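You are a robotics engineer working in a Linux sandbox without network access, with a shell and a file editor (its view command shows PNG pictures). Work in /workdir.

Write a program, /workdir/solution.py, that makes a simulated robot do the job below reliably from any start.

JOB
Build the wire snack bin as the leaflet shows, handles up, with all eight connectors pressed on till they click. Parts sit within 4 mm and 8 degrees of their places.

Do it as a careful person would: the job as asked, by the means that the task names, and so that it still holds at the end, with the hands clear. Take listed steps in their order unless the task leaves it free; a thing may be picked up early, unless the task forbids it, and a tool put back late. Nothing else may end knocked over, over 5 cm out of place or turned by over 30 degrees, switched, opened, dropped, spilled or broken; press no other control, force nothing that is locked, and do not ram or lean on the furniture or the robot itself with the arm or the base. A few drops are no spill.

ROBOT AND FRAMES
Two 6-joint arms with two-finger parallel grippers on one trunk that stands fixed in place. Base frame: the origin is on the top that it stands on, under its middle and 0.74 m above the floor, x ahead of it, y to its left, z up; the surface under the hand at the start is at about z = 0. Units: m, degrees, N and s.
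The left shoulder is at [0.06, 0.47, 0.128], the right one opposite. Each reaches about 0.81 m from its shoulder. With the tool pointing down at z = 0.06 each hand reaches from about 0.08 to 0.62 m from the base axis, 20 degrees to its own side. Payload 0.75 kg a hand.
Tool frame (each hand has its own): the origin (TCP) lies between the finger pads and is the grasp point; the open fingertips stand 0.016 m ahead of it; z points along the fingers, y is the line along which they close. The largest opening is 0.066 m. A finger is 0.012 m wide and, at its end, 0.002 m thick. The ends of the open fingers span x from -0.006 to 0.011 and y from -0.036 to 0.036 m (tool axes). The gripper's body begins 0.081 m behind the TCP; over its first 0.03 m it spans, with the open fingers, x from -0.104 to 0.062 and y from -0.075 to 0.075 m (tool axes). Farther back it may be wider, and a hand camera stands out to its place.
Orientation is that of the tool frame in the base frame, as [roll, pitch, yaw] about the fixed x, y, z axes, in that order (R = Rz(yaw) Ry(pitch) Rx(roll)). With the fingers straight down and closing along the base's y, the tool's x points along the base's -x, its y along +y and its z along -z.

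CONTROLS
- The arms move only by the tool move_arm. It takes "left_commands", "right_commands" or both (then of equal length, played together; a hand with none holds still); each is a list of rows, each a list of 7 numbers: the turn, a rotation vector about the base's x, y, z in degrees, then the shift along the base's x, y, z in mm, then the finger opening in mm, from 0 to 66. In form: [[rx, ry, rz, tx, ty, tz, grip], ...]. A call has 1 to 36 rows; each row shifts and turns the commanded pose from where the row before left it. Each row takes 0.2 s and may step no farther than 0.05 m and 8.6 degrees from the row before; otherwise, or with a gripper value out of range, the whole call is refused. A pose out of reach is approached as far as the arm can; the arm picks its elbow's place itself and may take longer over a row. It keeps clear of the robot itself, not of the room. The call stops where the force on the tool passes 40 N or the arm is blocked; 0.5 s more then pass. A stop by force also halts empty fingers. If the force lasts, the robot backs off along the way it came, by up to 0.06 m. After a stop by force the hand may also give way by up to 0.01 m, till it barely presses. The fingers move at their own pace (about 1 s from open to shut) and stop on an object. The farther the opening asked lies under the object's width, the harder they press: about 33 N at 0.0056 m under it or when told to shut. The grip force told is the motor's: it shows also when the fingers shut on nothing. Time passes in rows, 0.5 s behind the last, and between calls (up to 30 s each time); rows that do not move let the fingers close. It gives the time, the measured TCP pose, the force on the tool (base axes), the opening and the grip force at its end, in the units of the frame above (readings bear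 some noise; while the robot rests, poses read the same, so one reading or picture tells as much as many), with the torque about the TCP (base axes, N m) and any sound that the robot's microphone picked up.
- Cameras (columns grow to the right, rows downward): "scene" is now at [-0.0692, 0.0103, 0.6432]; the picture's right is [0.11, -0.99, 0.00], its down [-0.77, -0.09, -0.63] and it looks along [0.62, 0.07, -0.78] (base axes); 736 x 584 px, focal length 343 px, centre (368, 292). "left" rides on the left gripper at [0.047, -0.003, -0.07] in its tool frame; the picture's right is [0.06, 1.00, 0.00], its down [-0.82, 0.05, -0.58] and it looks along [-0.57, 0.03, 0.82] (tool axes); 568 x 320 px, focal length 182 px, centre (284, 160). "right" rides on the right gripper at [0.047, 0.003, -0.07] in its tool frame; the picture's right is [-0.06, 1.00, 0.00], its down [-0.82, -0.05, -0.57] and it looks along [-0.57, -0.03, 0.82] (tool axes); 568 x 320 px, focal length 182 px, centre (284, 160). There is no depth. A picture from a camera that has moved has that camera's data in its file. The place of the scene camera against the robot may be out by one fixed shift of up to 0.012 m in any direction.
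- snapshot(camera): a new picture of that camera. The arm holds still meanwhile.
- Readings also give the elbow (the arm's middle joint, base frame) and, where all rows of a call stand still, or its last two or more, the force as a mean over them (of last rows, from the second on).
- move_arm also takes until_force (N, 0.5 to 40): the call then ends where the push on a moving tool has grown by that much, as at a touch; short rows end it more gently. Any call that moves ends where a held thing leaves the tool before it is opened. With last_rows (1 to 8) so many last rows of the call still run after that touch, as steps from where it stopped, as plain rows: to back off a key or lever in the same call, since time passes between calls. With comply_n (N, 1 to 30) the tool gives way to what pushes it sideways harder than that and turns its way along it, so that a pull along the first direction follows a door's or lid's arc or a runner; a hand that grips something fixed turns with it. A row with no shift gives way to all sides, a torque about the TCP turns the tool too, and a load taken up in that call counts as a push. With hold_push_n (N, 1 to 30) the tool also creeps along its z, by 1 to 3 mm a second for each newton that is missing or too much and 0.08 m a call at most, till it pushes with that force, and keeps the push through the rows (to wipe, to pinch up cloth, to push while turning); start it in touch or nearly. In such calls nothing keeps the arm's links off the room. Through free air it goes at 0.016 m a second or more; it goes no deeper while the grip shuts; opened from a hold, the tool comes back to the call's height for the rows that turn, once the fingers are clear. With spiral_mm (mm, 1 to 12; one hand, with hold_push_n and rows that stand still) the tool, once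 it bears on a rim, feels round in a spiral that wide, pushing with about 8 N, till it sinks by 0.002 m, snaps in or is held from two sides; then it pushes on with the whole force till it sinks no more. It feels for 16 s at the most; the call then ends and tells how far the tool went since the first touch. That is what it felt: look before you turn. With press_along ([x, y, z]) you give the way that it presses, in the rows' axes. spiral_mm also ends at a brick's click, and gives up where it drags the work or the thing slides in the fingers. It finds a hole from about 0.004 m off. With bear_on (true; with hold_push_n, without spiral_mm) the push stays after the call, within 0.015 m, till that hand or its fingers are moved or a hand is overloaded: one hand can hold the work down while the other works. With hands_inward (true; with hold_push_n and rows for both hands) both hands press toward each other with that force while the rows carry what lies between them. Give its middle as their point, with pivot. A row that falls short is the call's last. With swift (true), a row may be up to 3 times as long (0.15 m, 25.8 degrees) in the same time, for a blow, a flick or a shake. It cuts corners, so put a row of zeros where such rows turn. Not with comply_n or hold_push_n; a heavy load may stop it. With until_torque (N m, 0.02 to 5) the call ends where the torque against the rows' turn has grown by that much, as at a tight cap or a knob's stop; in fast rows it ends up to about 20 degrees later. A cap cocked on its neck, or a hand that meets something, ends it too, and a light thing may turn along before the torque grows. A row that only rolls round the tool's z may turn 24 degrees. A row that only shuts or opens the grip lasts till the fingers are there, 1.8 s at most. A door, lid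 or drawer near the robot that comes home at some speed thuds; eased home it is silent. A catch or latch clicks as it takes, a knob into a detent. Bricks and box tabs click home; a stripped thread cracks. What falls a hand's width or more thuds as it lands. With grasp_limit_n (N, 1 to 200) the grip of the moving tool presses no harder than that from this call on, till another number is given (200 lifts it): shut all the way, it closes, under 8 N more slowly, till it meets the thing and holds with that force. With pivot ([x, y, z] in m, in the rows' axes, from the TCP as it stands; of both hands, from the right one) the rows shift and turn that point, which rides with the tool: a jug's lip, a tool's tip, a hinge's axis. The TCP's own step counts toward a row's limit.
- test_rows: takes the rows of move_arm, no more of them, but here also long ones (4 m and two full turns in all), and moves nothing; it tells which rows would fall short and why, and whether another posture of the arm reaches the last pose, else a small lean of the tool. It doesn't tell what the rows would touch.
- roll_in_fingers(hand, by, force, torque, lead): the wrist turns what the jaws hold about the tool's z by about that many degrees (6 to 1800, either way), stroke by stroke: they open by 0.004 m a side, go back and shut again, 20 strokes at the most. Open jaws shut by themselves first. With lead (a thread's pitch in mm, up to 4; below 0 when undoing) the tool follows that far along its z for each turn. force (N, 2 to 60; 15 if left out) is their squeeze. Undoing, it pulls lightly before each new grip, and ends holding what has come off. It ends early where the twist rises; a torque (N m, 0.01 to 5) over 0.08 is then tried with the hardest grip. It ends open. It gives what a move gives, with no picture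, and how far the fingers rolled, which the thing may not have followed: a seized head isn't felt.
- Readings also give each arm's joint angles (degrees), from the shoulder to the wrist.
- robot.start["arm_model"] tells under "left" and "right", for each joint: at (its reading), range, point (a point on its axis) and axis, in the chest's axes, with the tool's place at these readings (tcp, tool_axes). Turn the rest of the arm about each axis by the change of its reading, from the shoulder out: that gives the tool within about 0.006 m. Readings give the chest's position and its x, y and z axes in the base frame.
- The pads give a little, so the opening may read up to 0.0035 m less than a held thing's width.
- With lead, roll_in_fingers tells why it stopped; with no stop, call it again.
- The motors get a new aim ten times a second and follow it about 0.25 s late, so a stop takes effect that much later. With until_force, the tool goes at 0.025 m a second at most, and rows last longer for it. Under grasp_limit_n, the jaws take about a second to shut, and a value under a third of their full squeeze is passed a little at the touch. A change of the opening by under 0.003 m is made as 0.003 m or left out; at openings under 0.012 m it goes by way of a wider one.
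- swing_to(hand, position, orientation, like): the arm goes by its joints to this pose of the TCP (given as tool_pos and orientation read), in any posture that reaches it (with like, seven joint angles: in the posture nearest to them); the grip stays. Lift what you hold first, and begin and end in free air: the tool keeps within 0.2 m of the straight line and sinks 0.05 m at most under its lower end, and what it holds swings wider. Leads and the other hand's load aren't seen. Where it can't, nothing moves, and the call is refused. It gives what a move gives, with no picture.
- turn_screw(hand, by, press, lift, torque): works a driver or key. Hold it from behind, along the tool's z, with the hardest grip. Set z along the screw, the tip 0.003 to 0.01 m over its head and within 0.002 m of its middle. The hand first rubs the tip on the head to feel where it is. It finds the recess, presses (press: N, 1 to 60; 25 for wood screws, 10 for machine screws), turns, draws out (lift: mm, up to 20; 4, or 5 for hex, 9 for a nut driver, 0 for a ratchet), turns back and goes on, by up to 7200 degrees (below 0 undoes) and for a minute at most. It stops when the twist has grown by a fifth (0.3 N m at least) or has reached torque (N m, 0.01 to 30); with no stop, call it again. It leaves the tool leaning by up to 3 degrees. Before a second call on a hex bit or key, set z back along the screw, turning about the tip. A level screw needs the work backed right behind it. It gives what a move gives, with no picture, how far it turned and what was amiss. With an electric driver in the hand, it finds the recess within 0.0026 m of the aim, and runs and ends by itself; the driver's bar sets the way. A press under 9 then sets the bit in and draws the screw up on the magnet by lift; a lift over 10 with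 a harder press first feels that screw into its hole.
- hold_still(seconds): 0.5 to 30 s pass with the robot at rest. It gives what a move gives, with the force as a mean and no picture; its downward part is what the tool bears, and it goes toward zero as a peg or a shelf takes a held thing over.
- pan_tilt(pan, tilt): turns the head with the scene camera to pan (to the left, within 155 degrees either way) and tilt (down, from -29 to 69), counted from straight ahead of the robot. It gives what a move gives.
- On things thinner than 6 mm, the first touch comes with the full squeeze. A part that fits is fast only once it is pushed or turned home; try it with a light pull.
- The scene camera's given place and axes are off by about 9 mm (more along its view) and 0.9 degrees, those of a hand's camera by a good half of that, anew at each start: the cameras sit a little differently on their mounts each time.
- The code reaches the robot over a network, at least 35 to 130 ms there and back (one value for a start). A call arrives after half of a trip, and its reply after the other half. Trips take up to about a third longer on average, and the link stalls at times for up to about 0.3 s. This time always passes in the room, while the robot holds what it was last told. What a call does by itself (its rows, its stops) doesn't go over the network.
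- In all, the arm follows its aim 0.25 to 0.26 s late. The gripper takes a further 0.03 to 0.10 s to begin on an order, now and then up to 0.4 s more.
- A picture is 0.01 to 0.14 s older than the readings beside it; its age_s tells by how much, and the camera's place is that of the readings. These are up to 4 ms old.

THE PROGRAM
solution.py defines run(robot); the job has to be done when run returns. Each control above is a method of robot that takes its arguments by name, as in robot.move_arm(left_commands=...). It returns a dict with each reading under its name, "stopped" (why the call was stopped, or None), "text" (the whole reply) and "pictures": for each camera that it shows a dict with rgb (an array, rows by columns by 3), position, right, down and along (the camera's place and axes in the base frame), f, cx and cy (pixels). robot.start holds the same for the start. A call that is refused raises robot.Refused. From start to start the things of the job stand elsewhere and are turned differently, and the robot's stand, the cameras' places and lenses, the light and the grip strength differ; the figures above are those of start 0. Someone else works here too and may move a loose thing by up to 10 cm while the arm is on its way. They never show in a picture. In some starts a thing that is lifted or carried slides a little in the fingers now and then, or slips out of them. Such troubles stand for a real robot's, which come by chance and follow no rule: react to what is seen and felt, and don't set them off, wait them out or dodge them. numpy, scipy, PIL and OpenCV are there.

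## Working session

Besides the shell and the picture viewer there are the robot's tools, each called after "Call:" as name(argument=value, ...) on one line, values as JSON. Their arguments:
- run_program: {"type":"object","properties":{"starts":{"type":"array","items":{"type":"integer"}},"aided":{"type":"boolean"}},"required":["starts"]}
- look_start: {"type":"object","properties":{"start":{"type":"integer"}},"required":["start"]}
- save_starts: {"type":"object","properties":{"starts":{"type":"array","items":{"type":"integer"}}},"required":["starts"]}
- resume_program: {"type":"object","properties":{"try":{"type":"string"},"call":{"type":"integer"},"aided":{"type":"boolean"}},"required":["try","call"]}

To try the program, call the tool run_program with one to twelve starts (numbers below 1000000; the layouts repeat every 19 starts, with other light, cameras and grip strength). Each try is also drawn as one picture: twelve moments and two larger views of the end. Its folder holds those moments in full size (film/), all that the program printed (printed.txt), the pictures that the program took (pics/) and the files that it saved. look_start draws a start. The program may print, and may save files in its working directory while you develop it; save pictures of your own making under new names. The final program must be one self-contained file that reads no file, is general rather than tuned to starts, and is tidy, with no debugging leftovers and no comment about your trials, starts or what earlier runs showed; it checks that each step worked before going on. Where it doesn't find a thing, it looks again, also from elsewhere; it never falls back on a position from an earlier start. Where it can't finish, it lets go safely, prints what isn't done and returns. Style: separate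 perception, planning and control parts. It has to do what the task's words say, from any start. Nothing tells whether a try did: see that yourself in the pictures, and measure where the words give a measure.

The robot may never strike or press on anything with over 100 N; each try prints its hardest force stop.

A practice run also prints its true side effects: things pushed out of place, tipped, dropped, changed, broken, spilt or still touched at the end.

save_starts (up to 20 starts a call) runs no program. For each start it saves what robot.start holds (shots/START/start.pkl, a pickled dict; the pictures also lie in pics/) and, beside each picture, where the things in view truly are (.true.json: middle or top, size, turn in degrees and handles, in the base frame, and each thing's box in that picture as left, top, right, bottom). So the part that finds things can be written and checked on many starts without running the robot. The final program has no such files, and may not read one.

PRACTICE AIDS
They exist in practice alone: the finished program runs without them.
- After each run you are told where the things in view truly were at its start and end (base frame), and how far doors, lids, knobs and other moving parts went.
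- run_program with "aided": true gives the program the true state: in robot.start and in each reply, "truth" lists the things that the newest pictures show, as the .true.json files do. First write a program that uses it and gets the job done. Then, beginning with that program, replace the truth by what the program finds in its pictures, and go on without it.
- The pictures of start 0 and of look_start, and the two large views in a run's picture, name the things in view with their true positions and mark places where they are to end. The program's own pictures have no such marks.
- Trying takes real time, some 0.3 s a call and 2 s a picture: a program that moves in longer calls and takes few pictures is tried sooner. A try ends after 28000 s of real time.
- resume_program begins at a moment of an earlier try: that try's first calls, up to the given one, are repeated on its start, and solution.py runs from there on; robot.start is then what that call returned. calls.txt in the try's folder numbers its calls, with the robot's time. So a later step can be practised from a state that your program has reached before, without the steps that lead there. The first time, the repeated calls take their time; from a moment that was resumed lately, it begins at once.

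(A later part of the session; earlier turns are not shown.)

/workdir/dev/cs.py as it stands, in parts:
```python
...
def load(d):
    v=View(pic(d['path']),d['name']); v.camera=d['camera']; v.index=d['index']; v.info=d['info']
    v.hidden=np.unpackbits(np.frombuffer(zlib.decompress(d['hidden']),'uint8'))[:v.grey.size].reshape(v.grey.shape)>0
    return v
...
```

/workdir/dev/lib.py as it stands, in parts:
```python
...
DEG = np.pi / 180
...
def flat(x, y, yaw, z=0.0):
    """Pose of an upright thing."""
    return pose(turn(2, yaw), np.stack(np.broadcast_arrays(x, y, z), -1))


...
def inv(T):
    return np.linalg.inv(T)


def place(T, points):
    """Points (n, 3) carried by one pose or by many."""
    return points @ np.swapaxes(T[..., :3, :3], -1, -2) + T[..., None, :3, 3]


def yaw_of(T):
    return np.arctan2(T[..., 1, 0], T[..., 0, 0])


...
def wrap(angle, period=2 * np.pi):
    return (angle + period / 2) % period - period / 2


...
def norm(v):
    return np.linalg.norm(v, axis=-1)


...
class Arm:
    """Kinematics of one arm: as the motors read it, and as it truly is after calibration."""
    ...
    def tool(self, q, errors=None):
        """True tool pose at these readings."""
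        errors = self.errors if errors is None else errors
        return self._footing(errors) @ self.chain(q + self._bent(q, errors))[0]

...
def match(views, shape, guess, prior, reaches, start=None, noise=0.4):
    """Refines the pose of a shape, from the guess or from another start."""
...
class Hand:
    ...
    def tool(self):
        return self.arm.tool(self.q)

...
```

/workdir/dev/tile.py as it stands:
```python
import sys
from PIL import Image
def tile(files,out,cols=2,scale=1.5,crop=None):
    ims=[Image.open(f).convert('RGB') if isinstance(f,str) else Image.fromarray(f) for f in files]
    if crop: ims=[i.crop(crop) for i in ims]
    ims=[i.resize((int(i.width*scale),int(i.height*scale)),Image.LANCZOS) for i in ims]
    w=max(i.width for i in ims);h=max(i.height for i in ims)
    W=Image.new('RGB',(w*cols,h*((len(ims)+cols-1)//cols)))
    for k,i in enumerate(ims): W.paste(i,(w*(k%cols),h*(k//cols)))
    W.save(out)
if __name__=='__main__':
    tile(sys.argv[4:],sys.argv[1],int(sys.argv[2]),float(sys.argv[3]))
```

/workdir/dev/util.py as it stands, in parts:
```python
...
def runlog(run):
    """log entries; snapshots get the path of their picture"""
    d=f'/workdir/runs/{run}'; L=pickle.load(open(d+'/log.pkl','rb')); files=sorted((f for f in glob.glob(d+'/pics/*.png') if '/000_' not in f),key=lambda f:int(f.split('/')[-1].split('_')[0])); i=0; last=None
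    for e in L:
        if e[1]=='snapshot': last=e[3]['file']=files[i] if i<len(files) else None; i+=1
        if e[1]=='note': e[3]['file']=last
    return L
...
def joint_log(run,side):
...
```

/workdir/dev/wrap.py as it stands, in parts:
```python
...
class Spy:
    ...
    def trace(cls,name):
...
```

```bash
cd /workdir && cat > dev/t_press.py <<'P'
import sys,pickle,re; sys.path.insert(0,'dev')
from util import *
for run in sys.argv[1:]:
    J={j[0]:j for j in joint_log(run,'left')}
    st=pickle.load(open(f'runs/{run}/start.pkl','rb')); A=Arm(st,'left')
    T=open(f'runs/{run}/trace.txt').read().split('\n'); kind=''
    for i,l in enumerate(T):
        if ' fit_connector' in l and 'TROUBLE' not in l: kind=l.split()[2]+l.split()[4]
        if re.match(r'\d+ press',l) and kind.startswith(('top','foot')[int(__import__('os').environ.get('FOOT',0))]):
            n=int(l.split()[0]); m=next(int(x.split()[0]) for x in T[i+1:] if re.match(r'\d+ ',x))
            q0=J[n][2]; print(run,kind,'q',(q0/DEG).round(0),'pre aim-q',((J[n][1]-q0)/DEG).round(2))
            out=A.tool(q0)[:2,3]-A.shoulder[:2]; out/=norm(out); R=np.array([[*out,0],[-out[1],out[0],0],[0,0,1]])
            for k in range(n+1,min(m,n+4)+1):
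                _,aim,q,F,_=J[k]
                print('   ',k,'dq',((q-q0)/DEG).round(2),'aim-q',((aim-q)/DEG).round(2),'rtz',(R@(A.tool(q)-A.tool(q0))[:3,3]*1000).round(1),'F',(R@F).round(0))
P
python dev/t_press.py 013_start22 013_start21 | cut -c1-200
```

```text
013_start22 top1 q [-16.  48.  33. -14. 114. 122.] pre aim-q [-0.63 -0.66  5.02  0.88 -4.91  7.56]
    476 dq [ 0.23 -3.    6.39  0.01 -4.11  0.39] aim-q [-0.16 -1.83  5.39  1.09 -5.04  7.33] rtz [-3.6  0.5 -4.6] F [12.  1.  7.]
    477 dq [ 0.64 -5.39 10.8   0.01 -7.4   1.49] aim-q [-0.48  1.7   5.    1.41 -4.11  7.15] rtz [-5.6  3.1 -5.6] F [16.  2. 22.]
    478 dq [ 0.99 -7.01 13.79  0.1  -9.71  2.51] aim-q [-0.66  2.62  4.29  1.51 -2.99  6.99] rtz [-7.1  5.8 -6.6] F [21.  3. 24.]
    479 dq [  1.29  -8.13  16.19  -0.39 -11.19   2.41] aim-q [-0.38  2.32  4.56  1.76 -3.42  5.93] rtz [-9.7  6.2 -8.3] F [22.  2. 25.]
013_start22 top2 q [-26.  -8. 118.  -3.  51.  17.] pre aim-q [-0.1   3.36  1.82  0.1  -4.57  6.46]
    510 dq [ 0.16 -0.07  0.35 -0.33  0.02  0.49] aim-q [-0.15  4.09  2.82  0.33 -3.51  6.34] rtz [-1.8  0.  -1.7] F [ 4.  1. 21.]
    511 dq [ 0.25 -0.38  0.74 -0.5  -0.2   0.51] aim-q [-0.19  4.3   2.99  0.41 -3.45  6.43] rtz [-3.2  0.1 -1.7] F [ 5.  1. 26.]
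    512 dq [ 0.16 -0.67  1.12 -0.33 -0.59  0.39] aim-q [-0.17  1.97  2.17  0.2  -4.42  6.17] rtz [-3.9  0.1 -1.8] F [ 3. -1.  5.]
013_start22 top3 q [-55.  16.  87.  10.  59. -17.] pre aim-q [ 0.11  2.93  0.85  0.4  -3.04  5.72]
    541 dq [-0.1  -0.6   1.11 -0.5  -0.89  0.49] aim-q [ 0.53  3.69  2.08  0.2  -2.23  6.05] rtz [-2.4 -2.4 -1. ] F [ 5. -3. 19.]
    542 dq [-0.46 -0.94  2.   -0.59 -1.38  0.59] aim-q [ 0.46  4.03  2.38  0.19 -2.03  5.53] rtz [-4.9 -5.8 -3.1] F [ 9. -2. 24.]
    543 dq [-0.69 -1.29  2.63 -0.29 -1.87  0.29] aim-q [ 0.21  3.73  2.32  0.19 -2.07  5.23] rtz [-6.2 -7.  -3.3] F [ 9. -1. 20.]
    544 dq [-0.71 -1.39  2.84 -0.19 -2.17  0.2 ] aim-q [ 0.29  0.89  1.89  0.08 -3.44  6.07] rtz [-6.2 -7.  -3.4] F [ 5. -2.  6.]
013_start22 top0 q [-41.  38.  52.  -0.  69.  10.] pre aim-q [ 0.06 -0.17  2.11  0.31 -3.12  6.35]
    573 dq [-0.07 -0.    0.    0.    0.5  -0.01] aim-q [-0.08  2.58  2.22  0.47 -1.96  5.9 ] rtz [-1.7 -0.7 -0.6] F [ 2.  1. 11.]
    574 dq [-0.11 -0.41  0.8   0.19 -0.08 -0.11] aim-q [-0.12  3.17  2.44  0.32 -1.34  5.88] rtz [-2.4 -0.6 -0.8] F [17.  1. 19.]
    575 dq [-0.11 -0.93  1.87  0.2  -1.02 -0.11] aim-q [-0.12  3.79  2.29  0.36 -0.63  5.93] rtz [-3.  -0.5 -1. ] F [19. -0. 21.]
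    576 dq [-0.38 -1.11  2.19  1.1  -1.21 -2.11] aim-q [-0.12  3.65  2.61  0.28 -0.9   5.54] rtz [-3.5 -0.4 -1. ] F [21.  1. 21.]
013_start22 top0 q [-41.  42.  40.   1.  81.   9.] pre aim-q [-0.1   1.11  2.87  0.3  -3.51  5.75]
    591 dq [ 0.1  -2.4   4.5  -0.49 -2.69  0.19] aim-q [ 0.07 -0.    4.32  0.54 -3.74  5.95] rtz [-4.6 -0.6 -0.2] F [11.  0. 10.]
    592 dq [ 0.14 -4.6   9.11 -0.38 -5.59  0.3 ] aim-q [-0.14  3.55  3.27  0.34 -2.2   5.98] rtz [-9.6  0.2 -3.2] F [10. -1. 25.]
    593 dq [ 0.2  -6.51 12.91 -0.4  -8.09  0.4 ] aim-q [ 0.05  2.87  2.45  0.23 -2.05  6.25] rtz [-14.    0.7  -5. ] F [ 8.  1. 19.]
    594 dq [ 0.23 -6.89 13.61 -0.37 -8.39  0.41] aim-q [-0.03 -0.64  3.07  0.31 -3.58  6.27] rtz [-15.5   1.1  -5.2] F [ 7. -0.  6.]
013_start21 top1 q [-27.  10.  97.  -2.  52.   4.] pre aim-q [-0.59  1.86 -0.76  0.87  0.62 -0.9 ]
    412 dq [ 0.18  0.08 -0.18 -0.71  0.63  0.8 ] aim-q [-0.4   2.5  -0.6   0.94  1.13 -0.56] rtz [-1.1 -0.5 -0.2] F [-3.  0. 15.]
    413 dq [ 0.26  0.13 -0.17 -0.71  0.88  0.81] aim-q [-0.49  2.74  0.48  0.9   1.2  -0.67] rtz [-2.   0.1 -1. ] F [ 6.  2. 22.]
    414 dq [ 0.36  0.16 -0.23 -0.8   1.09  0.92] aim-q [-0.5   2.33  0.47  0.95  0.83 -0.56] rtz [-2.4  0.6 -1.1] F [ 3.  1. 16.]
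    415 dq [ 0.38  0.12 -0.2  -0.9   1.01  1.11] aim-q [-0.52 -0.22 -0.27  0.89 -0.35 -0.75] rtz [-2.3  0.5 -0.9] F [1. 1. 6.]
013_start21 top2 q [-42. -10. 121.   1.  49.  -2.] pre aim-q [-0.54  1.02  0.26  0.99 -0.44 -1.14]
    452 dq [ 0.19 -0.08  0.13 -0.7   0.01  1.  ] aim-q [-0.4   1.56  0.79  0.84  0.31 -1.06] rtz [-0.8 -0.7 -0.4] F [ 1.  0. 17.]
    453 dq [ 0.18 -0.08  0.15 -0.71  0.02  1.  ] aim-q [-0.46  1.77  1.29  0.72  0.43 -1.08] rtz [-0.8 -0.7 -0.4] F [ 3. -1. 20.]
    454 dq [ 0.27 -0.08  0.36 -0.8   0.02  1.11] aim-q [-0.56  2.    1.38  0.81  0.54 -1.21] rtz [-1.9 -0.4 -1.7] F [ 3.  0. 23.]
    455 dq [ 0.37 -0.09  0.42 -0.92  0.02  1.3 ] aim-q [-0.58  1.46  1.08  0.88  0.15 -1.29] rtz [-2.3 -0.1 -2. ] F [ 3.  1. 19.]
013_start21 top3 q [-54.  36.  54. -11.  87.  72.] pre aim-q [-0.36 -1.81  1.15  0.87 -1.24 -0.06]
    485 dq [-0.1   0.27 -0.43 -0.18  0.79 -0.01] aim-q [-0.24  0.78  0.77  0.81 -0.98 -0.36] rtz [-1.2 -1.7 -0.2] F [-4.  0.  9.]
    486 dq [-0.17 -0.22  0.6  -0.47  0.11 -0.01] aim-q [-0.33  1.55  1.    1.2  -0.23 -0.54] rtz [-2.3 -3.4 -0.9] F [ 7. -0. 20.]
    487 dq [-0.18 -0.2   0.71 -0.49 -0.    0.09] aim-q [-0.62  1.5   1.99  1.15 -0.6  -0.7 ] rtz [-2.3 -3.6 -1.7] F [ 9.  1. 23.]
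    488 dq [-0.19 -0.22  0.78 -0.5  -0.    0.09] aim-q [-0.63  0.8   1.55  1.05 -0.8  -0.67] rtz [-2.6 -3.7 -1.8] F [ 4.  1. 16.]
013_start21 top0 q [-47.  35.  61.   7.  55. -13.] pre aim-q [-0.05 -0.85 -0.49  0.39  0.58 -0.22]
    520 dq [ 0.16  0.47 -1.23 -0.82  2.08  0.71] aim-q [-0.18  1.59 -0.37  0.35  1.27 -0.57] rtz [-2.  -0.1 -0.3] F [1. 0. 8.]
    521 dq [ 0.16  0.5  -1.3  -0.8   2.2   0.52] aim-q [-0.17  1.93  0.83  0.11  1.91 -0.34] rtz [-2.2 -0.  -0.4] F [12. -0. 16.]
    522 dq [ 0.17  0.5  -1.31 -0.79  2.28  0.52] aim-q [-0.15  2.32  1.21  0.01  2.   -0.31] rtz [-2.4  0.1 -0.4] F [15.  1. 21.]
    523 dq [-0.12  0.52 -1.29  0.3   2.3  -1.38] aim-q [-0.39  2.46  0.93  0.33  2.37 -1.29] rtz [-2.3  0.2 -0.4] F [15.  1. 17.]
013_start21 top0 q [-47.  38.  50.   4.  67. -11.] pre aim-q [ 0.05  1.18 -1.08  0.55  0.82 -0.25]
    539 dq [ 0.01 -1.12  2.69  0.11 -2.71 -0.5 ] aim-q [-0.2   2.09  0.23  0.64  1.29 -0.47] rtz [-0.2  0.2 -1.9] F [ 7. -0. 19.]
    540 dq [ 0.01 -1.23  2.91  0.1  -2.98 -0.5 ] aim-q [-0.17  1.72  0.83  0.67  0.34 -0.55] rtz [-0.   0.1 -1.9] F [ 1. -0. 16.]
    541 dq [ 0.02 -1.24  2.58  0.01 -2.81 -0.5 ] aim-q [ 0.04 -0.63 -0.74  0.38  0.09 -0.15] rtz [ 0.4 -0.   0.2] F [-5.  0. -3.]
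    542 dq [ 0.12 -0.91 -1.11 -0.37  0.59 -0.19] aim-q [-0.06  0.5  -1.71  0.58  0.84 -0.1 ] rtz [ 0.6  0.1 16.3] F [-7. -0. -2.]
```

```bash
cd /workdir && awk '$1==157,$1==250' runs/013_start22/trace.txt | grep -v -e sight_floor -e checkpoint | cut -c1-150 | sed 's/wall [0-9]* cpu.*//; s/  */ /g' | sed -n 7,110p
```

```text
159 take left 
164 lift left 
165 bring_in 0 
165 line_up 0 
 168 sight_held_connector left#35 True [ 0.38 -0.56 0.31 -0.64 0.33 0.56]
168 sink left foot connector 
 169 [ 0.11 -0.05 0.34 -0.05 -1.14 20.84] F [-4.9 3.5 0. ] w 34.7
 170 [-0.01 0.23 -0.05 0.65 -0.78 19.09] F [-5.2 4.1 -0.7] w 34.7
 171 [ 0.2 0.46 -0.04 0.86 -0.95 14.15] F [-5.5 4. -0.9] w 34.7
 172 [ 0.19 0.46 -0.1 0.47 -0.85 12. ] F [ 2.2 -1.1 0.7] w 34.7
 173 [ 0.29 0.68 -0.08 0.17 -0.52 8.69] F [-3. 1.9 2.3] w 34.7
 174 [ 0.27 0.82 0.23 0. -0.47 8.01] F [-4.1 2.5 3.4] w 34.7
 175 [ 0.46 0.87 0.2 0.1 -0.45 5.95] F [-9.3 7.1 6.3] w 34.7
175 press left 
 176 [ 0.23 0.1 0.11 -0.04 -0.02 4.41] F [ 8.6 -7.3 15.8] w 34.7
 177 [-0.06 -0.16 -0.05 -1.12 0.33 3.48] F [ 4.4 -3.4 16.6] w 34.7
 178 [-0.04 -0.07 -0.15 -2. 0.98 2.94] F [ 4.7 -4.2 17.6] w 34.7
 179 [ 0.33 -0.49 0.93 -2.41 1.12 2.78] F [ 7.4 -6.3 18.1] w 34.7
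 180 [-0.04 -0.37 -0.95 -3.18 1.85 1.65] F [ 6.1 -7.3 21.2] w 34.7
 181 [-0.01 -0.39 -0.81 -3.49 1.79 1.52] F [ 8.9 -7.8 21.7] w 34.7
 182 [ 0.02 -0.43 -0.76 -3.31 1.71 1.39] F [-1.4 0.8 1.9] w 34.7
182 let_go left 
 183 [ 0.07 -0.49 -0.71 -3.18 1.87 1.43] F [ 0.7 -0.7 0.2] w 47.7
 184 [ 0.09 -0.39 -0.82 -17.6 7.19 42.95] F [ 3.9 -3.5 0.1] w 47.7
184 tamp foot connector 
184 sink left foot connector 
 185 [-0.13 -0.21 -0.15 -1.18 1.45 19.74] F [-4.5 4.7 -0.3] w 17.7
 186 [ 0.08 -0.03 -0.21 0.18 0.36 15.57] F [-3.8 4.4 -0.6] w 17.7
 187 [ 0.16 0.28 0.03 -0.19 0.51 12.46] F [-3.7 2.8 -0.3] w 17.7
 188 [ 0.37 0.62 0.36 0.45 -0. 8.83] F [-3.4 3.5 0.1] w 17.7
 189 [ 0.6 0.83 -0. 0.06 0.15 5.52] F [-3.8 2.3 0.3] w 17.7
 190 [0.67 1.05 0.22 0.05 0.09 2.18] F [-5.1 4.6 0.5] w 17.7
 191 [ 0.52 0.86 0.24 1.99 -1.32 2.09] F [-1.3 2.3 5.4] w 17.7
191 press left 
 192 [ 0.42 0.82 0.26 0.87 -0.36 1.19] F [ 3.7 -3.7 18.3] w 17.7
 193 [0.28 0.47 0.53 2.03 1.23 0.82] F [ 6.9 -4.7 24.5] w 17.0
 194 [0.03 0.19 0.42 2.58 1.09 0.69] F [ 8.9 -8.6 27.4] w 17.0
 195 [-0.06 -0.03 0.36 2.89 1.22 0.77] F [ 8.1 -6.5 28.9] w 17.0
 196 [-0.14 0. 0.4 3.01 1.36 0.55] F [ 9. -9. 32.8] w 16.7
 197 [-0.23 0.14 0.42 3.72 1.22 2.62] F [-3.1 3. -0.4] w 17.7
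 198 [-0.27 0.32 0.33 3.67 0.24 18.04] F [-0.3 -0.5 -1.8] w 17.7
 199 [ 0.17 -0.18 0.04 -13.29 4.8 23.41] F [ 5.2 -5.2 0.2] w 47.7
 200 sight_connector left#36 True [-0.01 0.43 -1.02 -1.3 1.92 3.23]
200 take left 
205 press left 
 206 [ 0.52 0.03 2.98 -6.15 4.21 4.15] F [ 0.8 0.5 10.1] w 35.0
 207 [ 0.56 0.09 3.54 -6.81 4.37 3.79] F [ 8.8 -7.1 16.2] w 35.0
 208 [ 0.19 0.22 -2.07 -10.47 6.04 3.01] F [ 5.9 -6.4 6. ] w 35.0
 209 [ -0.16 -0.09 -2.99 -10.62 6.23 3.27] F [ 13.1 -11.2 17.7] w 34.7
 210 [ 0.87 -0.07 6.73 -13.98 6.7 2.32] F [ 3.1 -0.9 9.9] w 34.7
 211 [ 0.82 -0.05 7.66 -15.04 6.83 1.65] F [12.1 -9.7 17. ] w 34.4
 212 [ -0.11 -0.78 -5.52 -19.35 11.69 -0.17] F [ 3. -6.5 5.8] w 33.8
 213 [ -0.08 -0.23 -7.65 -20.56 12.76 -0.57] F [ 7.6 -6.7 15.4] w 33.8
 214 [ 1.06 0.32 -1.74 -24.71 13.53 -2.29] F [ 1.3 1.4 15. ] w 30.4
 215 [ 1.3 0.3 -1.59 -25.04 13.82 -2.4 ] F [ 2.6 -1.8 0.2] w 30.4
215 let_go left 
 216 [ 1.54 0.51 -1.64 -25.97 14.78 -2.84] F [ 1. -1.3 0.1] w 48.4
 217 [ 1.48 0.66 -1.69 -38.78 20.16 40.3 ] F [ 3.9 -3.9 -0.5] w 48.4
217 tamp foot connector 
217 sink left foot connector 
 218 [ 0.3 0.36 0.06 -2.33 2.12 15.34] F [-3.1 3.3 0. ] w 18.3
 219 [-0.03 0.01 0.01 0.48 -0.09 17.02] F [-2.8 3. -0.2] w 18.3
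 220 [-0.21 -0.19 -0.04 1.92 -1.45 14.92] F [ 1.3 -1.3 1.4] w 18.3
 221 [ 0.34 0.36 -0.07 -0.02 0.42 12.37] F [-4.3 2.5 0.6] w 18.3
 222 [ 0.59 0.61 -0.05 -0.45 1.07 9.29] F [-2.1 1.5 0.5] w 18.3
 223 [ 0.64 1.08 0.24 -1.65 0.73 4.88] F [-3.2 2.9 -0.8] w 18.3
 224 [ 0.6 1.05 0.27 0.48 -1.25 1.52] F [-3.5 3. -0.3] w 18.3
 225 [ 0.3 0.72 0.23 2.42 -2.53 0.05] F [-1.5 2. -0.3] w 18.3
 226 [ 0.58 0.97 0.15 1.44 -1.82 -0.74] F [-3.1 2.8 2.3] w 18.3
 227 [ 0.6 0.98 0.15 1.45 -1.69 -0.9 ] F [ 0.9 -2. 9.6] w 18.3
227 press left 
 228 [ 0.26 0.51 0.04 1.83 -1.78 -0.81] F [ 7. -6.6 18.1] w 18.3
 229 [ 0.13 0.13 0.11 1.9 -1.86 -0.81] F [10. -7.9 22.9] w 18.3
 230 [ 0.06 0.06 0.1 1.9 -1.82 -0.8 ] F [ 11.3 -12. 27.6] w 18.3
 231 [-0.01 0.08 0.08 2.05 -1.63 -0.94] F [ 14.9 -12.4 29.5] w 18.3
 232 [-0.03 0.08 0.15 1.98 -1.58 -0.64] F [ 13.2 -11.2 31.3] w 18.3
 233 [ 0.26 0.25 0.16 1.44 -0.75 -0.41] F [-2.2 1.7 -1. ] w 18.3
 234 [ 0.29 0.51 0.07 0.79 -1.03 17.36] F [ 0.6 -0.9 -2.5] w 18.3
 235 [ 1.39 0.76 -0.16 -12.98 5.2 20.27] F [ 3.6 -4. -0.1] w 48.4
 236 sight_connector left#37 False [0. 0. 0. 0. 0. 0.]
236 take left 
241 press left 
 242 [ 1.51 0.15 2.69 -26.31 14.96 -2.84] F [ 4.6 -1.8 11.6] w 30.7
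 243 [ 1.4 -0.39 3.08 -26.66 15.25 -3.15] F [ 12.2 -11.6 20. ] w 30.7
 244 [ 1.32 -0.68 -4.09 -28.08 18.75 -3.57] F [ 5.4 -7.7 7.3] w 28.5
 245 [ 1.17 -0.58 -4.96 -28.6 19.76 -3.55] F [ 7.5 -6.6 19. ] w 28.2
 ! 246 heard: snap | stopped in row 3 (left hand): the held thing left the tool; the commanded pose is now the measured one
 246 [ 2.18 1.53 5.84 -40.85 16.72 -14.83] F [ 0.5 -0.4 5.1] w 0.0
 247 [ 1.09 1.33 0.83 -41.89 20.34 -14.94] F [ 5. -6.9 3.8] w 0.0
 248 [ 0.83 1.3 1.03 -38.87 18.22 -4.88] F [-2.2 2.3 0.1] w 0.0
248 let_go left 
 249 [ 0.56 1.11 0.95 -37.95 17.1 -3.89] F [ 2.4 -2.5 0.6] w 47.7
 250 [ 0.43 1.18 0.96 -49.1 23.44 36.95] F [ 3.6 -3.2 -0.3] w 47.7
```

```bash
cd /workdir && awk '$1==166,$1==259' runs/013_start23/trace.txt | grep -v -e checkpoint | cut -c1-150 | sed 's/wall [0-9]* cpu.*//; s/  */ /g' | sed -n 7,110p
```

```text
168 take left 
173 lift left 
174 bring_in 2 
174 line_up 2 
 177 sight_floor scene#33 True [ 0.4 0.37 -1.09] cost 65 n 5
 177 sight_floor left#34 False [0. 0. 0.] cost 65 n 5
 177 sight_held_connector left#34 False [0. 0. 0. 0. 0. 0.]
177 sink left foot connector 
 178 [ 0.1 -0.08 0.16 0.64 1.15 23.07] F [1.3 0.2 0.8] w 34.5
 179 [ 0.31 0.23 0.29 0.55 1.38 15.35] F [-0.9 2.1 0.4] w 34.5
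 180 [-0.41 -0.01 -0.12 -0.14 -0.77 15.5 ] F [-2. 0.7 0.3] w 34.5
 181 [-0.2 -0.06 -0.1 0.04 -0.41 12.74] F [0.2 0. 1. ] w 34.5
 182 [-0.19 -0.16 -0.15 0.19 -0.54 9.67] F [ 0.9 -0.6 1.4] w 34.5
 183 [-0.14 -0.03 0.14 -0.11 -0.36 7.38] F [ 1.9 -1.7 3.6] w 34.5
 184 [-0.07 0. 0.33 0.09 -0.35 6.98] F [-0.7 0.8 4.6] w 34.5
 185 [-0.2 -0.19 0.27 0.17 -0.31 6.29] F [-1.7 1.2 7.2] w 34.5
 186 [-0.46 -0.23 0.39 -0.12 -0.85 5.05] F [-0.6 1.2 7.8] w 34.5
186 press left 
 187 [-0.33 -0.2 0.38 -0.13 -0.25 4.28] F [ 7.2 -6.4 13.8] w 34.5
 188 [-0.18 -0.04 0.09 -0.69 1.14 3.2 ] F [ 7.2 -6.8 15.5] w 34.5
 189 [-0.19 0.08 0.26 -1.56 3.16 2.4 ] F [ 14. -13.7 18.1] w 34.8
 190 [-0.19 -0.08 2.18 -2.71 4.44 1.19] F [ 12.1 -11.3 19.1] w 34.8
 191 [-0. 0.19 -1.52 -4.39 7.18 0.46] F [ 2.1 -3.5 16.1] w 34.8
 192 [ 0. -0.27 -0.09 -4.65 7.98 0.15] F [ 13.1 -11.8 18.6] w 34.8
 193 [-0.21 -0.35 0.14 -4.72 7.77 0.19] F [2.2 1.2 3.8] w 34.8
193 let_go left 
 194 [-0.22 -0.34 0.12 -4.81 7.69 0.27] F [-0.2 -0.1 -0.2] w 47.7
 195 [ -0.18 -0.1 -0.25 -14.92 42.26 19.95] F [ 4.5 -4.2 -2. ] w 47.7
195 tamp foot connector 
195 sink left foot connector 
 196 [-0.01 -0.19 0.31 0.3 3.66 24.71] F [-3.9 3.2 1.1] w 17.6
 197 [ 0.44 -0.07 -0.04 -0.01 0.59 16.04] F [-4.8 3.7 1.6] w 17.6
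 198 [ 0.6 0.07 -0.14 -0.62 0.26 11.91] F [-4.5 3. 0.7] w 17.6
 199 [ 0.63 0.2 -0.23 -0.47 -0.76 7.23] F [-5.2 3.7 1.5] w 17.6
 200 [ 0.67 0.44 -0.09 -0.31 -0.73 3.63] F [-4.9 3.3 1.8] w 17.6
 201 [ 0.87 0.01 -0.43 0.49 -1.41 1.84] F [-5.2 4.2 2.2] w 17.6
 202 [ 0.89 -0.03 -0.45 0.67 -1.77 1.54] F [-2.4 1.9 3.4] w 17.8
 203 [ 1. 0.1 -0.32 0.72 -1.4 1.33] F [-2.5 2.1 5.9] w 17.6
203 press left 
 204 [ 0.21 0.06 -0.13 1.01 -2.34 1.07] F [ 2.1 -0.1 18.7] w 17.6
 205 [-0.4 -0.06 -0.11 1.26 -2.72 1.21] F [ 5.1 -2.7 23.4] w 17.6
 206 [-0.44 -0.07 -0.22 1.05 -2.59 1.17] F [ 5.3 -2. 25. ] w 17.6
 207 [-0.79 -0.25 -0.26 1.11 -2.51 1.08] F [11.5 -9.9 28.4] w 17.6
 208 [-1.08 -0.36 -0.25 1.15 -2.69 1.1 ] F [11.8 -7.3 32.7] w 17.6
 209 [-1.28 -0.33 -0.25 1.13 -3.23 1.14] F [0.7 0.2 0.6] w 17.6
 210 [-0.99 0.29 -0.24 0.89 -3.44 12.44] F [-0.2 -0.4 -1.6] w 17.6
 211 [-0.78 -0.51 -0.62 -8.63 23.27 7.21] F [ 4.9 -5.2 -2.7] w 47.7
 212 sight_connector left#35 False [0. 0. 0. 0. 0. 0.]
212 take left 
217 press left 
 218 [ 0.33 -1.12 3.03 -5.62 8.76 -0.14] F [ 8.3 -7.1 5.7] w 34.8
 219 [-0.12 -0.84 3.73 -6.02 8.94 -0.35] F [ 2.5 -1.2 23.7] w 34.8
 220 [-0.23 0.33 -3.21 -8.48 12.2 -0.71] F [ 0. -3.8 11.6] w 34.8
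 221 [-0.54 0.36 -3.37 -9.04 12.41 -0.77] F [ 13.2 -12.6 19.6] w 34.8
 222 [ 0.73 -0.85 7.41 -14.56 20.12 -1.23] F [ 7.2 -7.7 6.7] w 34.8
 223 [ 0.15 -1. 7.56 -14.89 20.33 -1.04] F [ 8.8 -6.6 17.5] w 34.8
 224 [ -0.53 0.25 -7.95 -18.63 29.87 -2.2 ] F [-0.9 -4. 11. ] w 34.8
 225 [ -0.75 0.36 -7.62 -18.85 30.2 -2.64] F [ 11.4 -10.2 19.6] w 34.8
 226 [ 0.21 -0.3 -0.29 -24. 34.22 -3.16] F [10.2 -7.4 10.9] w 35.0
 227 [ 0.37 -0.35 -0.71 -25.51 33.82 -2.91] F [-3.2 1.5 -1.2] w 35.0
227 let_go left 
 228 [ -0.11 -0.17 -0.54 -25.31 32.71 -1.44] F [-0.5 0.5 -0.3] w 48.0
 229 [ 0.22 -0.12 -0.53 -33.61 68.79 15.94] F [ 4. -2.7 -1.8] w 48.0
229 tamp foot connector 
229 sink left foot connector 
 230 [-0.2 -0.17 0.34 0.17 2.8 21.75] F [-5.2 3. 0.8] w 17.8
 231 [ 0.15 0.01 0.07 0.11 0.91 16.62] F [-4. 3.5 0.8] w 17.8
 232 [ 0.26 0.1 -0.22 -1.43 -0.53 11.75] F [-3.7 2.1 1. ] w 17.8
 233 [ 0.59 0.17 -0.05 -0.08 -0.51 11.77] F [-4.1 3.6 0.6] w 17.8
 234 [ 0.91 0.28 -0.44 -0.11 -0.98 7.38] F [-4.7 2.3 1.1] w 17.8
 235 [ 0.91 0.29 -0.57 -0.39 -1.51 5.09] F [-1.8 2. 1.8] w 17.8
 236 [ 0.73 -0.08 -0.8 0.47 -1.67 3.95] F [0.6 0.3 1.3] w 17.8
 237 [ 0.12 0.61 -0.82 0.78 -0.8 2.3 ] F [-2.1 1.3 2.9] w 17.8
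 238 [ 0.17 0.65 -0.8 0.81 -0.72 1.78] F [-4.8 2.9 5.5] w 17.8
238 press left 
 239 [-0.26 0.78 0.69 3.77 0.04 1.11] F [ 2.5 0.7 17. ] w 17.8
 240 [-0.26 1.1 0.21 2.85 1.35 1. ] F [-2. 3.6 21.5] w 17.8
 241 [-0.52 1.05 0.26 2.9 1.44 0.74] F [ 3. 1.1 26.6] w 17.8
 242 [-0.57 1.1 0.63 2.84 2.43 0.77] F [ 3.3 0.8 31.1] w 17.8
 243 [-0.84 1.81 0.89 1.38 2.37 -0.09] F [ 2.3 -0.7 33.9] w 18.5
 244 [-0.93 1.72 0.77 2.5 1.56 2.86] F [-3.2 2.3 0. ] w 17.8
 245 [-0.33 2.32 0.94 2.66 1.96 14.01] F [-0.4 -0.1 -1.2] w 17.8
 246 [-0.37 -0.39 0.17 -6.99 23.81 0.38] F [ 4.4 -2.7 -1.7] w 48.0
 247 sight_connector left#36 False [0. 0. 0. 0. 0. 0.]
247 take left 
252 press left 
 253 [ 0.75 -0.77 3.44 -27.48 35.22 -3.15] F [ 9.1 -7.6 5. ] w 35.0
 254 [ 0.03 -0.6 4.2 -27.63 34.94 -3.49] F [10.9 -8.7 20.5] w 35.0
 ! 255 heard: snap
 255 [ 0.03 0.76 -3.38 -28.76 38.58 -4.01] F [ 1.7 -6.5 9.3] w 35.2
 256 [ 0.09 -0.02 -0.21 -30.17 39.53 -4.19] F [10.1 -8.8 6.8] w 35.0
 257 [ 0.07 -0.25 -0.12 -30.22 39.24 -4.39] F [-0.5 0.4 -0.7] w 35.0
257 let_go left 
 258 [ 0.07 -0.25 -0.12 -30.22 39.24 -4.39] F [ 0.5 -0.7 -0.8] w 48.0
 259 [ 0.19 0.24 -0.23 -41.24 75.65 16.91] F [ 3.7 -3.2 -2.3] w 48.0
```

```bash
cd /workdir && cat > dev/t_unsnapped.py <<'P'
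import sys,pickle,re; sys.path.insert(0,'dev')
from util import *
def rel(truth,name):
    fl=[t for t in truth if 'floor' in t['name']]
    if not fl: return 'nofloor'
    F=flat(*fl[0]['centre'][:2],fl[0]['yaw']*DEG); o=['floor z%s t%s'%(fl[0]['foot_top_z'],fl[0]['tilt'])]
    for t in truth:
        p=place(inv(F),np.array([t['centre']]))[0]
        if name in t['name'] and 'tray' not in t['name'] and abs(p[0])<.14 and abs(p[1])<.11:
            o.append('[%.0f %.0f %.0f y%.0f t%.0f %s]'%(*p*1000,wrap(t['yaw']*DEG-yaw_of(F),np.pi/2)/DEG,t['tilt'],t['foot_top_z']))
    return ' '.join(o)
if __name__=='__main__':
  for run,calls in (('013_start22',(200,236,254,262)),('013_start23',(68,75,76,77,212,247)),('013_start21',(161,162,163,164,165,166,167,168))):
    for e in runlog(run):
        if e[1]=='snapshot' and e[0] in calls: print(run,e[0],rel(e[3]['truth'],'foot'))
P
python dev/t_unsnapped.py; FOOT=1 python dev/t_press.py 013_start23 | cut -c1-200 | head -60; awk '$1==118,$1==181' runs/013_start21/trace.txt | grep -v -e checkpoint | cut -c1-150 | sed 's/wall [0-9]* cpu.*//; s/  */ /g' | sed -n 18,70p
```

```text
013_start22 200 floor z[0.0, 0.016] t0 [109 73 26 y-1 t9 [0.005, 0.047]] [110 -76 24 y0 t2 [0.006, 0.042]] [-110 76 24 y-2 t1 [0.007, 0.042]] [-110 -75 24 y0 t1 [0.006, 0.042]]
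013_start22 236 floor z[0.0, 0.016] t0 [110 74 25 y0 t5 [0.005, 0.045]] [109 -75 24 y0 t2 [0.006, 0.042]] [-110 76 24 y-2 t1 [0.007, 0.042]] [-111 -74 24 y0 t1 [0.006, 0.042]]
013_start22 254 floor z[0.0, 0.016] t0 [110 74 25 y-1 t3 [0.006, 0.043]] [109 -75 24 y0 t2 [0.006, 0.042]] [-110 77 24 y-2 t1 [0.007, 0.042]] [-110 -74 24 y0 t1 [0.006, 0.042]]
013_start22 262 floor z[0.0, 0.016] t0 [110 74 25 y-1 t3 [0.006, 0.043]] [109 -75 24 y0 t2 [0.006, 0.042]] [-110 77 24 y-2 t1 [0.007, 0.042]] [-110 -74 24 y0 t1 [0.006, 0.042]]
013_start23 212 floor z[0.0, 0.016] t0 [-111 -75 24 y-1 t2 [0.006, 0.042]] [107 73 26 y0 t9 [0.006, 0.047]] [-110 75 25 y2 t1 [0.007, 0.042]] [109 -76 24 y-1 t2 [0.006, 0.042]]
013_start23 247 floor z[0.0, 0.016] t0 [-111 -75 24 y-1 t1 [0.006, 0.042]] [109 74 25 y0 t5 [0.005, 0.045]] [-110 76 25 y1 t1 [0.007, 0.042]] [109 -76 24 y-2 t2 [0.006, 0.042]]
013_start21 163 floor z[0.0, 0.016] t0 [111 75 24 y0 t2 [0.006, 0.042]] [-111 76 26 y0 t8 [0.006, 0.047]] [109 -76 24 y-3 t0 [0.006, 0.041]]
013_start23 foot0 q [-39.  35.  76.   6.  51. -20.] pre aim-q [ 0.55  1.2   0.03 -1.29 -0.54  1.34]
    62 dq [-0.12  0.    0.1   0.49 -0.09 -0.31] aim-q [ 0.28  1.58  0.67 -1.49  0.59  1.04] rtz [-0.1  0.1 -0.4] F [ 5.  0. 11.]
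    63 dq [-0.18  0.01  0.23  0.51  0.12 -0.5 ] aim-q [ 0.47  2.05  0.97 -1.44  0.42  1.24] rtz [-1.5 -0.3 -1.5] F [ 5. -0. 14.]
    64 dq [-0.22  0.03  0.63  0.5   0.11 -0.4 ] aim-q [ 0.46  2.28  1.29 -1.43  0.38  1.06] rtz [-3.6 -0.7 -4. ] F [ 6. -1. 23.]
    65 dq [-0.6  -0.01  0.89  1.7   0.01 -2.4 ] aim-q [ 0.35  2.25  1.62 -1.61  0.36  0.14] rtz [-4.3 -1.1 -4.7] F [10.  1. 17.]
013_start23 foot0 q [-39.  34.  73.   5.  56. -19.] pre aim-q [ 0.39  0.98 -0.37 -1.5  -0.15  1.14]
    80 dq [ 0.16 -0.45  1.22  0.18 -2.   -0.1 ] aim-q [ 0.13  1.48  1.42 -1.28  0.02  0.64] rtz [ 1.2  1.7 -0.9] F [ 5.  1. 20.]
    81 dq [ 0.14 -0.65  1.89  0.38 -2.93 -0.21] aim-q [ 0.33  2.48  1.27 -1.46  0.66  0.91] rtz [ 1.2  1.9 -1.8] F [ 8. -0. 24.]
    82 dq [ 0.15 -0.65  2.02  0.48 -3.4  -0.2 ] aim-q [ 0.34  2.95  1.71 -1.6   0.86  0.88] rtz [ 2.1  2.1 -2.2] F [10. -1. 27.]
    83 dq [ 0.16 -0.67  2.09  0.49 -3.42 -0.2 ] aim-q [ 0.52  3.5   1.75 -1.57  0.87  0.9 ] rtz [ 1.8  2.2 -2.3] F [11. -1. 28.]
013_start23 foot0 q [-39.  35.  77.   7.  50. -20.] pre aim-q [ 0.42 -0.11  0.1  -1.39 -1.04  1.36]
    94 dq [-0.41  0.05  0.07  1.29  0.29 -4.51] aim-q [ 0.2   1.55  0.43 -0.97  0.48 -0.31] rtz [-1.1 -0.5 -0.8] F [ 5.  0. 10.]
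    95 dq [-0.51  0.06  0.08  1.58  0.31 -5.32] aim-q [ 0.27  2.21  1.27 -1.37  0.49  0.48] rtz [-1.2 -0.6 -0.9] F [10. -1. 18.]
    96 dq [ 0.55 -0.11  0.69 -2.13 -1.01  3.59] aim-q [ 0.43  1.16  0.99 -1.07 -0.24  2.32] rtz [-0.5 -0.5 -2.4] F [ 3. -2. 16.]
    97 dq [ 0.07 -0.09  0.71 -0.44 -1.   -0.12] aim-q [ 0.28  1.72  0.68 -1.41  0.64  0.86] rtz [-0.4 -0.7 -2.4] F [ 5. -1. 13.]
013_start23 foot3 q [-37.  42.  62.  12.  62. -39.] pre aim-q [ 0.28  0.34  0.52 -0.81 -1.6   0.49]
    134 dq [ 0.04 -0.31  1.19  0.11 -1.5   0.3 ] aim-q [ 0.48  0.65  1.71 -1.71 -0.92  1.  ] rtz [-0.   0.2 -2.6] F [ 5. -1. 16.]
    135 dq [ 0.12 -0.51  2.19 -0.08 -2.69  0.5 ] aim-q [ 0.41  1.39  1.49 -1.46 -0.32  0.67] rtz [-0.5  0.1 -5.6] F [ 9.  1. 16.]
    136 dq [ 0.11 -0.6   2.4   0.01 -2.99  0.41] aim-q [ 0.44  1.13  1.57 -1.52 -0.8   0.54] rtz [-0.3  0.1 -5.7] F [ 6. -1. 16.]
    137 dq [ 0.15 -0.58  2.31 -0.28 -2.59  0.51] aim-q [ 0.28 -1.19  0.01 -0.9  -1.02  0.65] rtz [-1.4 -0.2 -5.9] F [ 0.  2. -1.]
013_start23 foot1 q [-54.  48.  53. -13.  55.  25.] pre aim-q [ 0.35  1.83 -1.24 -0.47  0.96  0.97]
    161 dq [-0.04 -0.14  0.75  0.08 -0.83 -0.4 ] aim-q [0.08 1.71 0.47 0.01 0.68 0.3 ] rtz [-0.3  0.1 -2.3] F [ 6.  0. 17.]
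    162 dq [-0.1  -0.33  1.67  0.2  -1.73 -0.5 ] aim-q [ 0.15  2.47  0.31 -0.12  1.29  0.66] rtz [-1.1  0.2 -5. ] F [ 8.  1. 19.]
    163 dq [-0.09 -0.65  2.46  0.01 -2.52 -0.39] aim-q [ 0.15  2.31 -0.11 -0.06  1.31  0.72] rtz [-1.4  0.1 -5.4] F [ 5. -0. 18.]
    164 dq [-0.11 -0.69  2.5   0.1  -2.61 -0.51] aim-q [ 0.3  -0.34 -1.33 -0.66  0.84  0.47] rtz [-1.3  0.1 -5.2] F [-0. -1.  1.]
013_start23 foot2 q [-40.  60.  45. -59.  34.  69.] pre aim-q [ 0.16  1.7  -1.83  1.29  1.45 -0.51]
    187 dq [ 0.03 -0.01  0.1   0.09  0.02 -0.  ] aim-q [ 0.26  2.36 -1.15  2.08  2.37 -1.4 ] rtz [-0.4  0.4 -0.8] F [10.  1. 14.]
    188 dq [ 0.17 -0.07  0.32 -0.02  0.41  0.28] aim-q [ 0.16  2.98 -0.72  2.26  2.06 -1.46] rtz [-1.7  0.9 -1.8] F [10.  1. 16.]
    189 dq [ 0.24 -0.66  1.63 -0.9   0.02  1.2 ] aim-q [ 0.15  3.75 -0.93  2.82  2.39 -1.75] rtz [-3.8  1.6 -2.6] F [20.  1. 18.]
    190 dq [-0.25 -2.06  4.73 -2.19 -2.9   2.  ] aim-q [ 0.08  3.52 -0.59  2.9   2.21 -1.96] rtz [-5.5  1.4 -3.8] F [16.  1. 19.]
013_start23 foot2 q [-40.  55.  51. -58.  35.  70.] pre aim-q [ 0.15  1.09 -1.57  0.96  1.27 -0.9 ]
    204 dq [ 0.05 -0.02  0.58 -2.   -0.51  1.7 ] aim-q [ 0.22  2.45  0.31  0.99  1.25 -0.28] rtz [ 0.4 -0.1 -0.4] F [ 1.  1. 19.]
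    205 dq [ 0.13 -0.1   1.1  -3.69 -0.81  3.3 ] aim-q [-0.02  3.55  0.26  2.41  1.8  -1.33] rtz [ 0.4  0.  -0.3] F [ 5.  2. 23.]
    206 dq [ 0.17 -0.12  1.19 -3.91 -0.72  3.59] aim-q [-0.03  4.21  0.66  2.26  1.68 -1.17] rtz [ 0.1  0.  -0.3] F [ 5.  3. 25.]
    207 dq [ 0.23 -0.23  1.68 -5.11 -0.92  4.89] aim-q [-0.09  4.73  0.68  3.49  1.9  -2.3 ] rtz [-0.2  0.2 -0.5] F [15.  2. 28.]
013_start23 foot2 q [-40.  58.  50. -61.  34.  72.] pre aim-q [ 0.03  0.56 -1.89  0.75  1.23 -0.63]
    218 dq [-0.93 -1.8   3.51 -0.11 -4.38 -0.31] aim-q [-0.06 -0.08 -0.22  1.27  0.95 -2.08] rtz [-1.3 -0.5 -0.3] F [11.  1.  6.]
    219 dq [-1.01 -2.11  4.4  -1.5  -5.17  0.4 ] aim-q [-0.02  3.4  -0.16  3.04  1.72 -2.61] rtz [-1.7 -0.4 -0.5] F [ 3.  1. 24.]
    220 dq [ 1.04  0.49 -0.9  -0.8   4.23  2.11] aim-q [ 0.45  3.01 -2.46  2.19  2.39 -0.45] rtz [-5.5  0.7 -0.8] F [ 3. -3. 12.]
    221 dq [ 1.12  0.39 -0.51 -1.7   4.3   3.01] aim-q [ 0.27  3.75 -0.9   3.13  2.5  -1.5 ] rtz [-6.2  0.6 -0.9] F [18.  1. 20.]
013_start23 foot2 q [-38.  48.  66. -69.  35.  83.] pre aim-q [ 0.34  1.22 -1.49  1.19  1.18 -0.68]
    239 dq [-0.03 -0.13  0.64 -1.31 -1.39  0.38] aim-q [-0.14  2.27  0.18  2.2   1.32 -0.63] rtz [ 1.2  2.7 -0.7] F [ 1.  2. 17.]
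    240 dq [ 0.21 -0.14  0.63 -1.21 -0.61  0.38] aim-q [ 0.08  3.56  0.05  2.49  1.11 -0.57] rtz [-0.2  3.2 -0.8] F [-4.  1. 22.]
    241 dq [ 0.25 -0.16  0.91 -2.03 -0.69  1.17] aim-q [-0.05  3.88  0.73  3.24  1.03 -1.03] rtz [-0.4  3.4 -1.1] F [ 1.  3. 27.]
    242 dq [ 0.25 -0.44  1.47 -2.5  -1.07  1.48] aim-q [-0.02  4.61  0.6   3.55  1.37 -0.95] rtz [-1.2  4.  -1. ] F [ 2.  3. 31.]
013_start23 foot2 q [-39.  52.  64. -70.  32.  85.] pre aim-q [ 0.05  0.33 -1.39  0.97  1.04 -0.8 ]
    253 dq [-1.28 -1.99  3.9  -2.4  -5.51  0.6 ] aim-q [-0.17 -0.41  0.26  0.85  0.71 -1.54] rtz [-2.3 -1.1 -0.2] F [12.  2.  5.]
    254 dq [-1.37 -2.13  4.68 -5.09 -6.21  2.52] aim-q [ 0.07  2.86  0.55  3.14  1.49 -2.52] rtz [-2.4 -1.1 -0.5] F [14.  2. 20.]
    255 dq [ 1.05  0.29 -0.32 -0.21  3.79  1.09] aim-q [ 0.82  2.15 -1.    2.44  1.71 -0.5 ] rtz [-5.6  1.2 -1.1] F [ 6. -3.  9.]
    256 dq [ 0.11 -1.49  3.38 -3.3  -0.72  3.21] aim-q [-0.19 -0.19  0.25  2.08  0.8  -1.98] rtz [-7.4  0.3 -1.2] F [13.  2.  7.]
 134 [ 0.49 -0.15 0.51 -0.48 0.64 9.29] F [0. 0.9 1.9] w 34.8
 135 [ 0.15 -0.61 0.12 0.47 -0.5 8.07] F [-1.2 1.6 4.6] w 34.6
 136 [ 0.06 -0.71 0.08 0.72 -0.7 7.31] F [-1. 2.6 6.4] w 34.6
 137 [ 0.09 -0.7 0.09 0.89 -0.88 5.99] F [-2.3 4.5 10.3] w 34.6
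137 press left 
 138 [-0.05 -0.34 0.22 0.6 -0.77 5.76] F [ 2.7 -3.2 9.7] w 34.6
 139 [-0.15 -0.25 0.3 0.66 -0.57 5.09] F [ 4.2 -6.8 13.3] w 34.6
 140 [-0.15 -0.14 0.36 0.55 -0.55 4.55] F [ 4.5 -8.3 16.4] w 34.6
 141 [-0.01 -0.25 1.29 0.57 -0.74 4.41] F [ 4.4 -5. 24.3] w 34.6
 142 [-0.3 -0.21 -1.23 0.71 -0.44 3.89] F [ 2.5 -3.6 16.4] w 34.6
 143 [-0.19 -0.11 0.08 0.55 -0.51 3.56] F [ 2.7 -7.3 20. ] w 34.6
 144 [-0.17 -0.1 0.26 0.48 -0.53 3.51] F [ 0. 0.5 -2.3] w 34.6
144 let_go left 
 145 [-0.15 -0.22 0.21 1.01 -0.63 3.77] F [-1.3 2.4 -0.8] w 47.7
 146 [-0.3 -0.34 0.23 -2.9 11.82 45.64] F [ 2.9 -4.6 -1.2] w 47.7
146 tamp foot connector 
146 sink left foot connector 
 147 [ 0.49 0.23 0.09 0.18 4.25 17.38] F [-3.2 4.2 -0.7] w 17.7
 148 [ 0.33 0.25 0.23 0.37 0.35 16.88] F [-2.6 3.9 -0.5] w 17.7
 149 [ 0.77 0.35 0.03 -0.57 0.23 12.59] F [-2.4 3.7 -0.3] w 17.7
 150 [ 0.87 0.35 -0.06 -0.18 -0.18 9.23] F [-1. 2.4 0.3] w 17.7
 151 [ 1.2 0.52 -0.25 0.27 -0.63 5.44] F [-2.3 3.6 -0.3] w 17.7
 152 [ 1.62 0.8 -0.39 -0.02 -0.41 2.09] F [-4.1 4. 0.1] w 17.7
 153 [ 1.42 0.65 -0.36 0.55 -1.26 2.1 ] F [-2.3 1.9 2.2] w 17.7
 154 [ 1.39 0.75 -0.33 0.62 -2.05 1.79] F [-2.7 2.8 4.9] w 17.7
154 press left 
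 155 [ 0.07 0.4 -0.16 0.7 -5.66 0.64] F [ 2.7 -5.3 18.4] w 17.9
 156 [-0.38 0.17 -0.2 0.88 -6.82 0.1 ] F [ 3.9 -6. 24.7] w 17.9
 157 [-0.57 -0. -0.27 0.77 -7.47 -0.09] F [ 5.4 -7.8 28. ] w 17.9
 158 [-0.55 0.01 -0.27 0.64 -7.27 -0.24] F [ 6.7 -8. 28.2] w 17.9
 159 [-0.55 0.01 -0.27 0.58 -7.28 -0.25] F [ 5.9 -5.9 29.5] w 17.9
 160 [-0.54 0.02 -0.28 0.45 -7.29 -0.32] F [1. 0.7 1.1] w 17.7
 161 [-0.76 0.1 -0.5 -0.28 -8.08 19.18] F [ 0.3 -0.1 -2. ] w 17.7
 162 [-0.54 -0.56 -0.3 -1.68 9.49 27.21] F [ 3.3 -3.9 0.8] w 47.7
 163 sight_connector left#31 False [0. 0. 0. 0. 0. 0.]
163 take left 
168 press left 
 169 [ 0.09 -0.5 2.47 1.18 -0.54 2.75] F [ 0.9 -1.6 16.2] w 35.0
 170 [-0.11 -0.69 2.64 1.22 -0.73 2.51] F [ 2. -5.2 23. ] w 35.0
 171 [-0.49 -0.15 -2.35 0.87 -0.45 2.07] F [-3. 2.5 10.4] w 34.8
 172 [-0.48 0.07 -3.22 0.99 0.24 1.95] F [ 2.6 -2.4 15.3] w 34.8
 173 [-0.45 -0.73 5.71 1.6 -0.79 0.6 ] F [ 1.1 -0.6 17.2] w 35.0
 174 [-0.32 -1. 6.77 1.54 -0.79 0.58] F [ 2.8 -2.7 21. ] w 35.0
 175 [-1.06 -0.2 -6.37 0.63 0.15 -0.74] F [-3. 3.5 9.4] w 34.8
 176 [-0.81 0.04 -7.2 0.22 0.92 -0.71] F [ 1.4 -4.8 14. ] w 34.8
 ! 177 heard: snap
 177 [-0.39 -0.21 -1.99 0.1 1.01 -2.51] F [ 2.5 -3.6 19.9] w 34.8
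 178 [-0.27 -0.49 -1.64 0.09 0.96 -2.45] F [ 4. -5.1 15.8] w 34.8
 179 [-0.28 -0.56 -1.54 -0.02 0.66 -2.49] F [-0.1 1.2 -0.9] w 34.8
179 let_go left 
 180 [-0.32 -0.6 -1.79 -0.14 0.41 -2.36] F [ 0.1 -0.7 0.3] w 47.9
 181 [-0.82 -0.96 -1.98 -3.14 12.62 42.45] F [ 3.9 -3.8 -1.2] w 47.9
```

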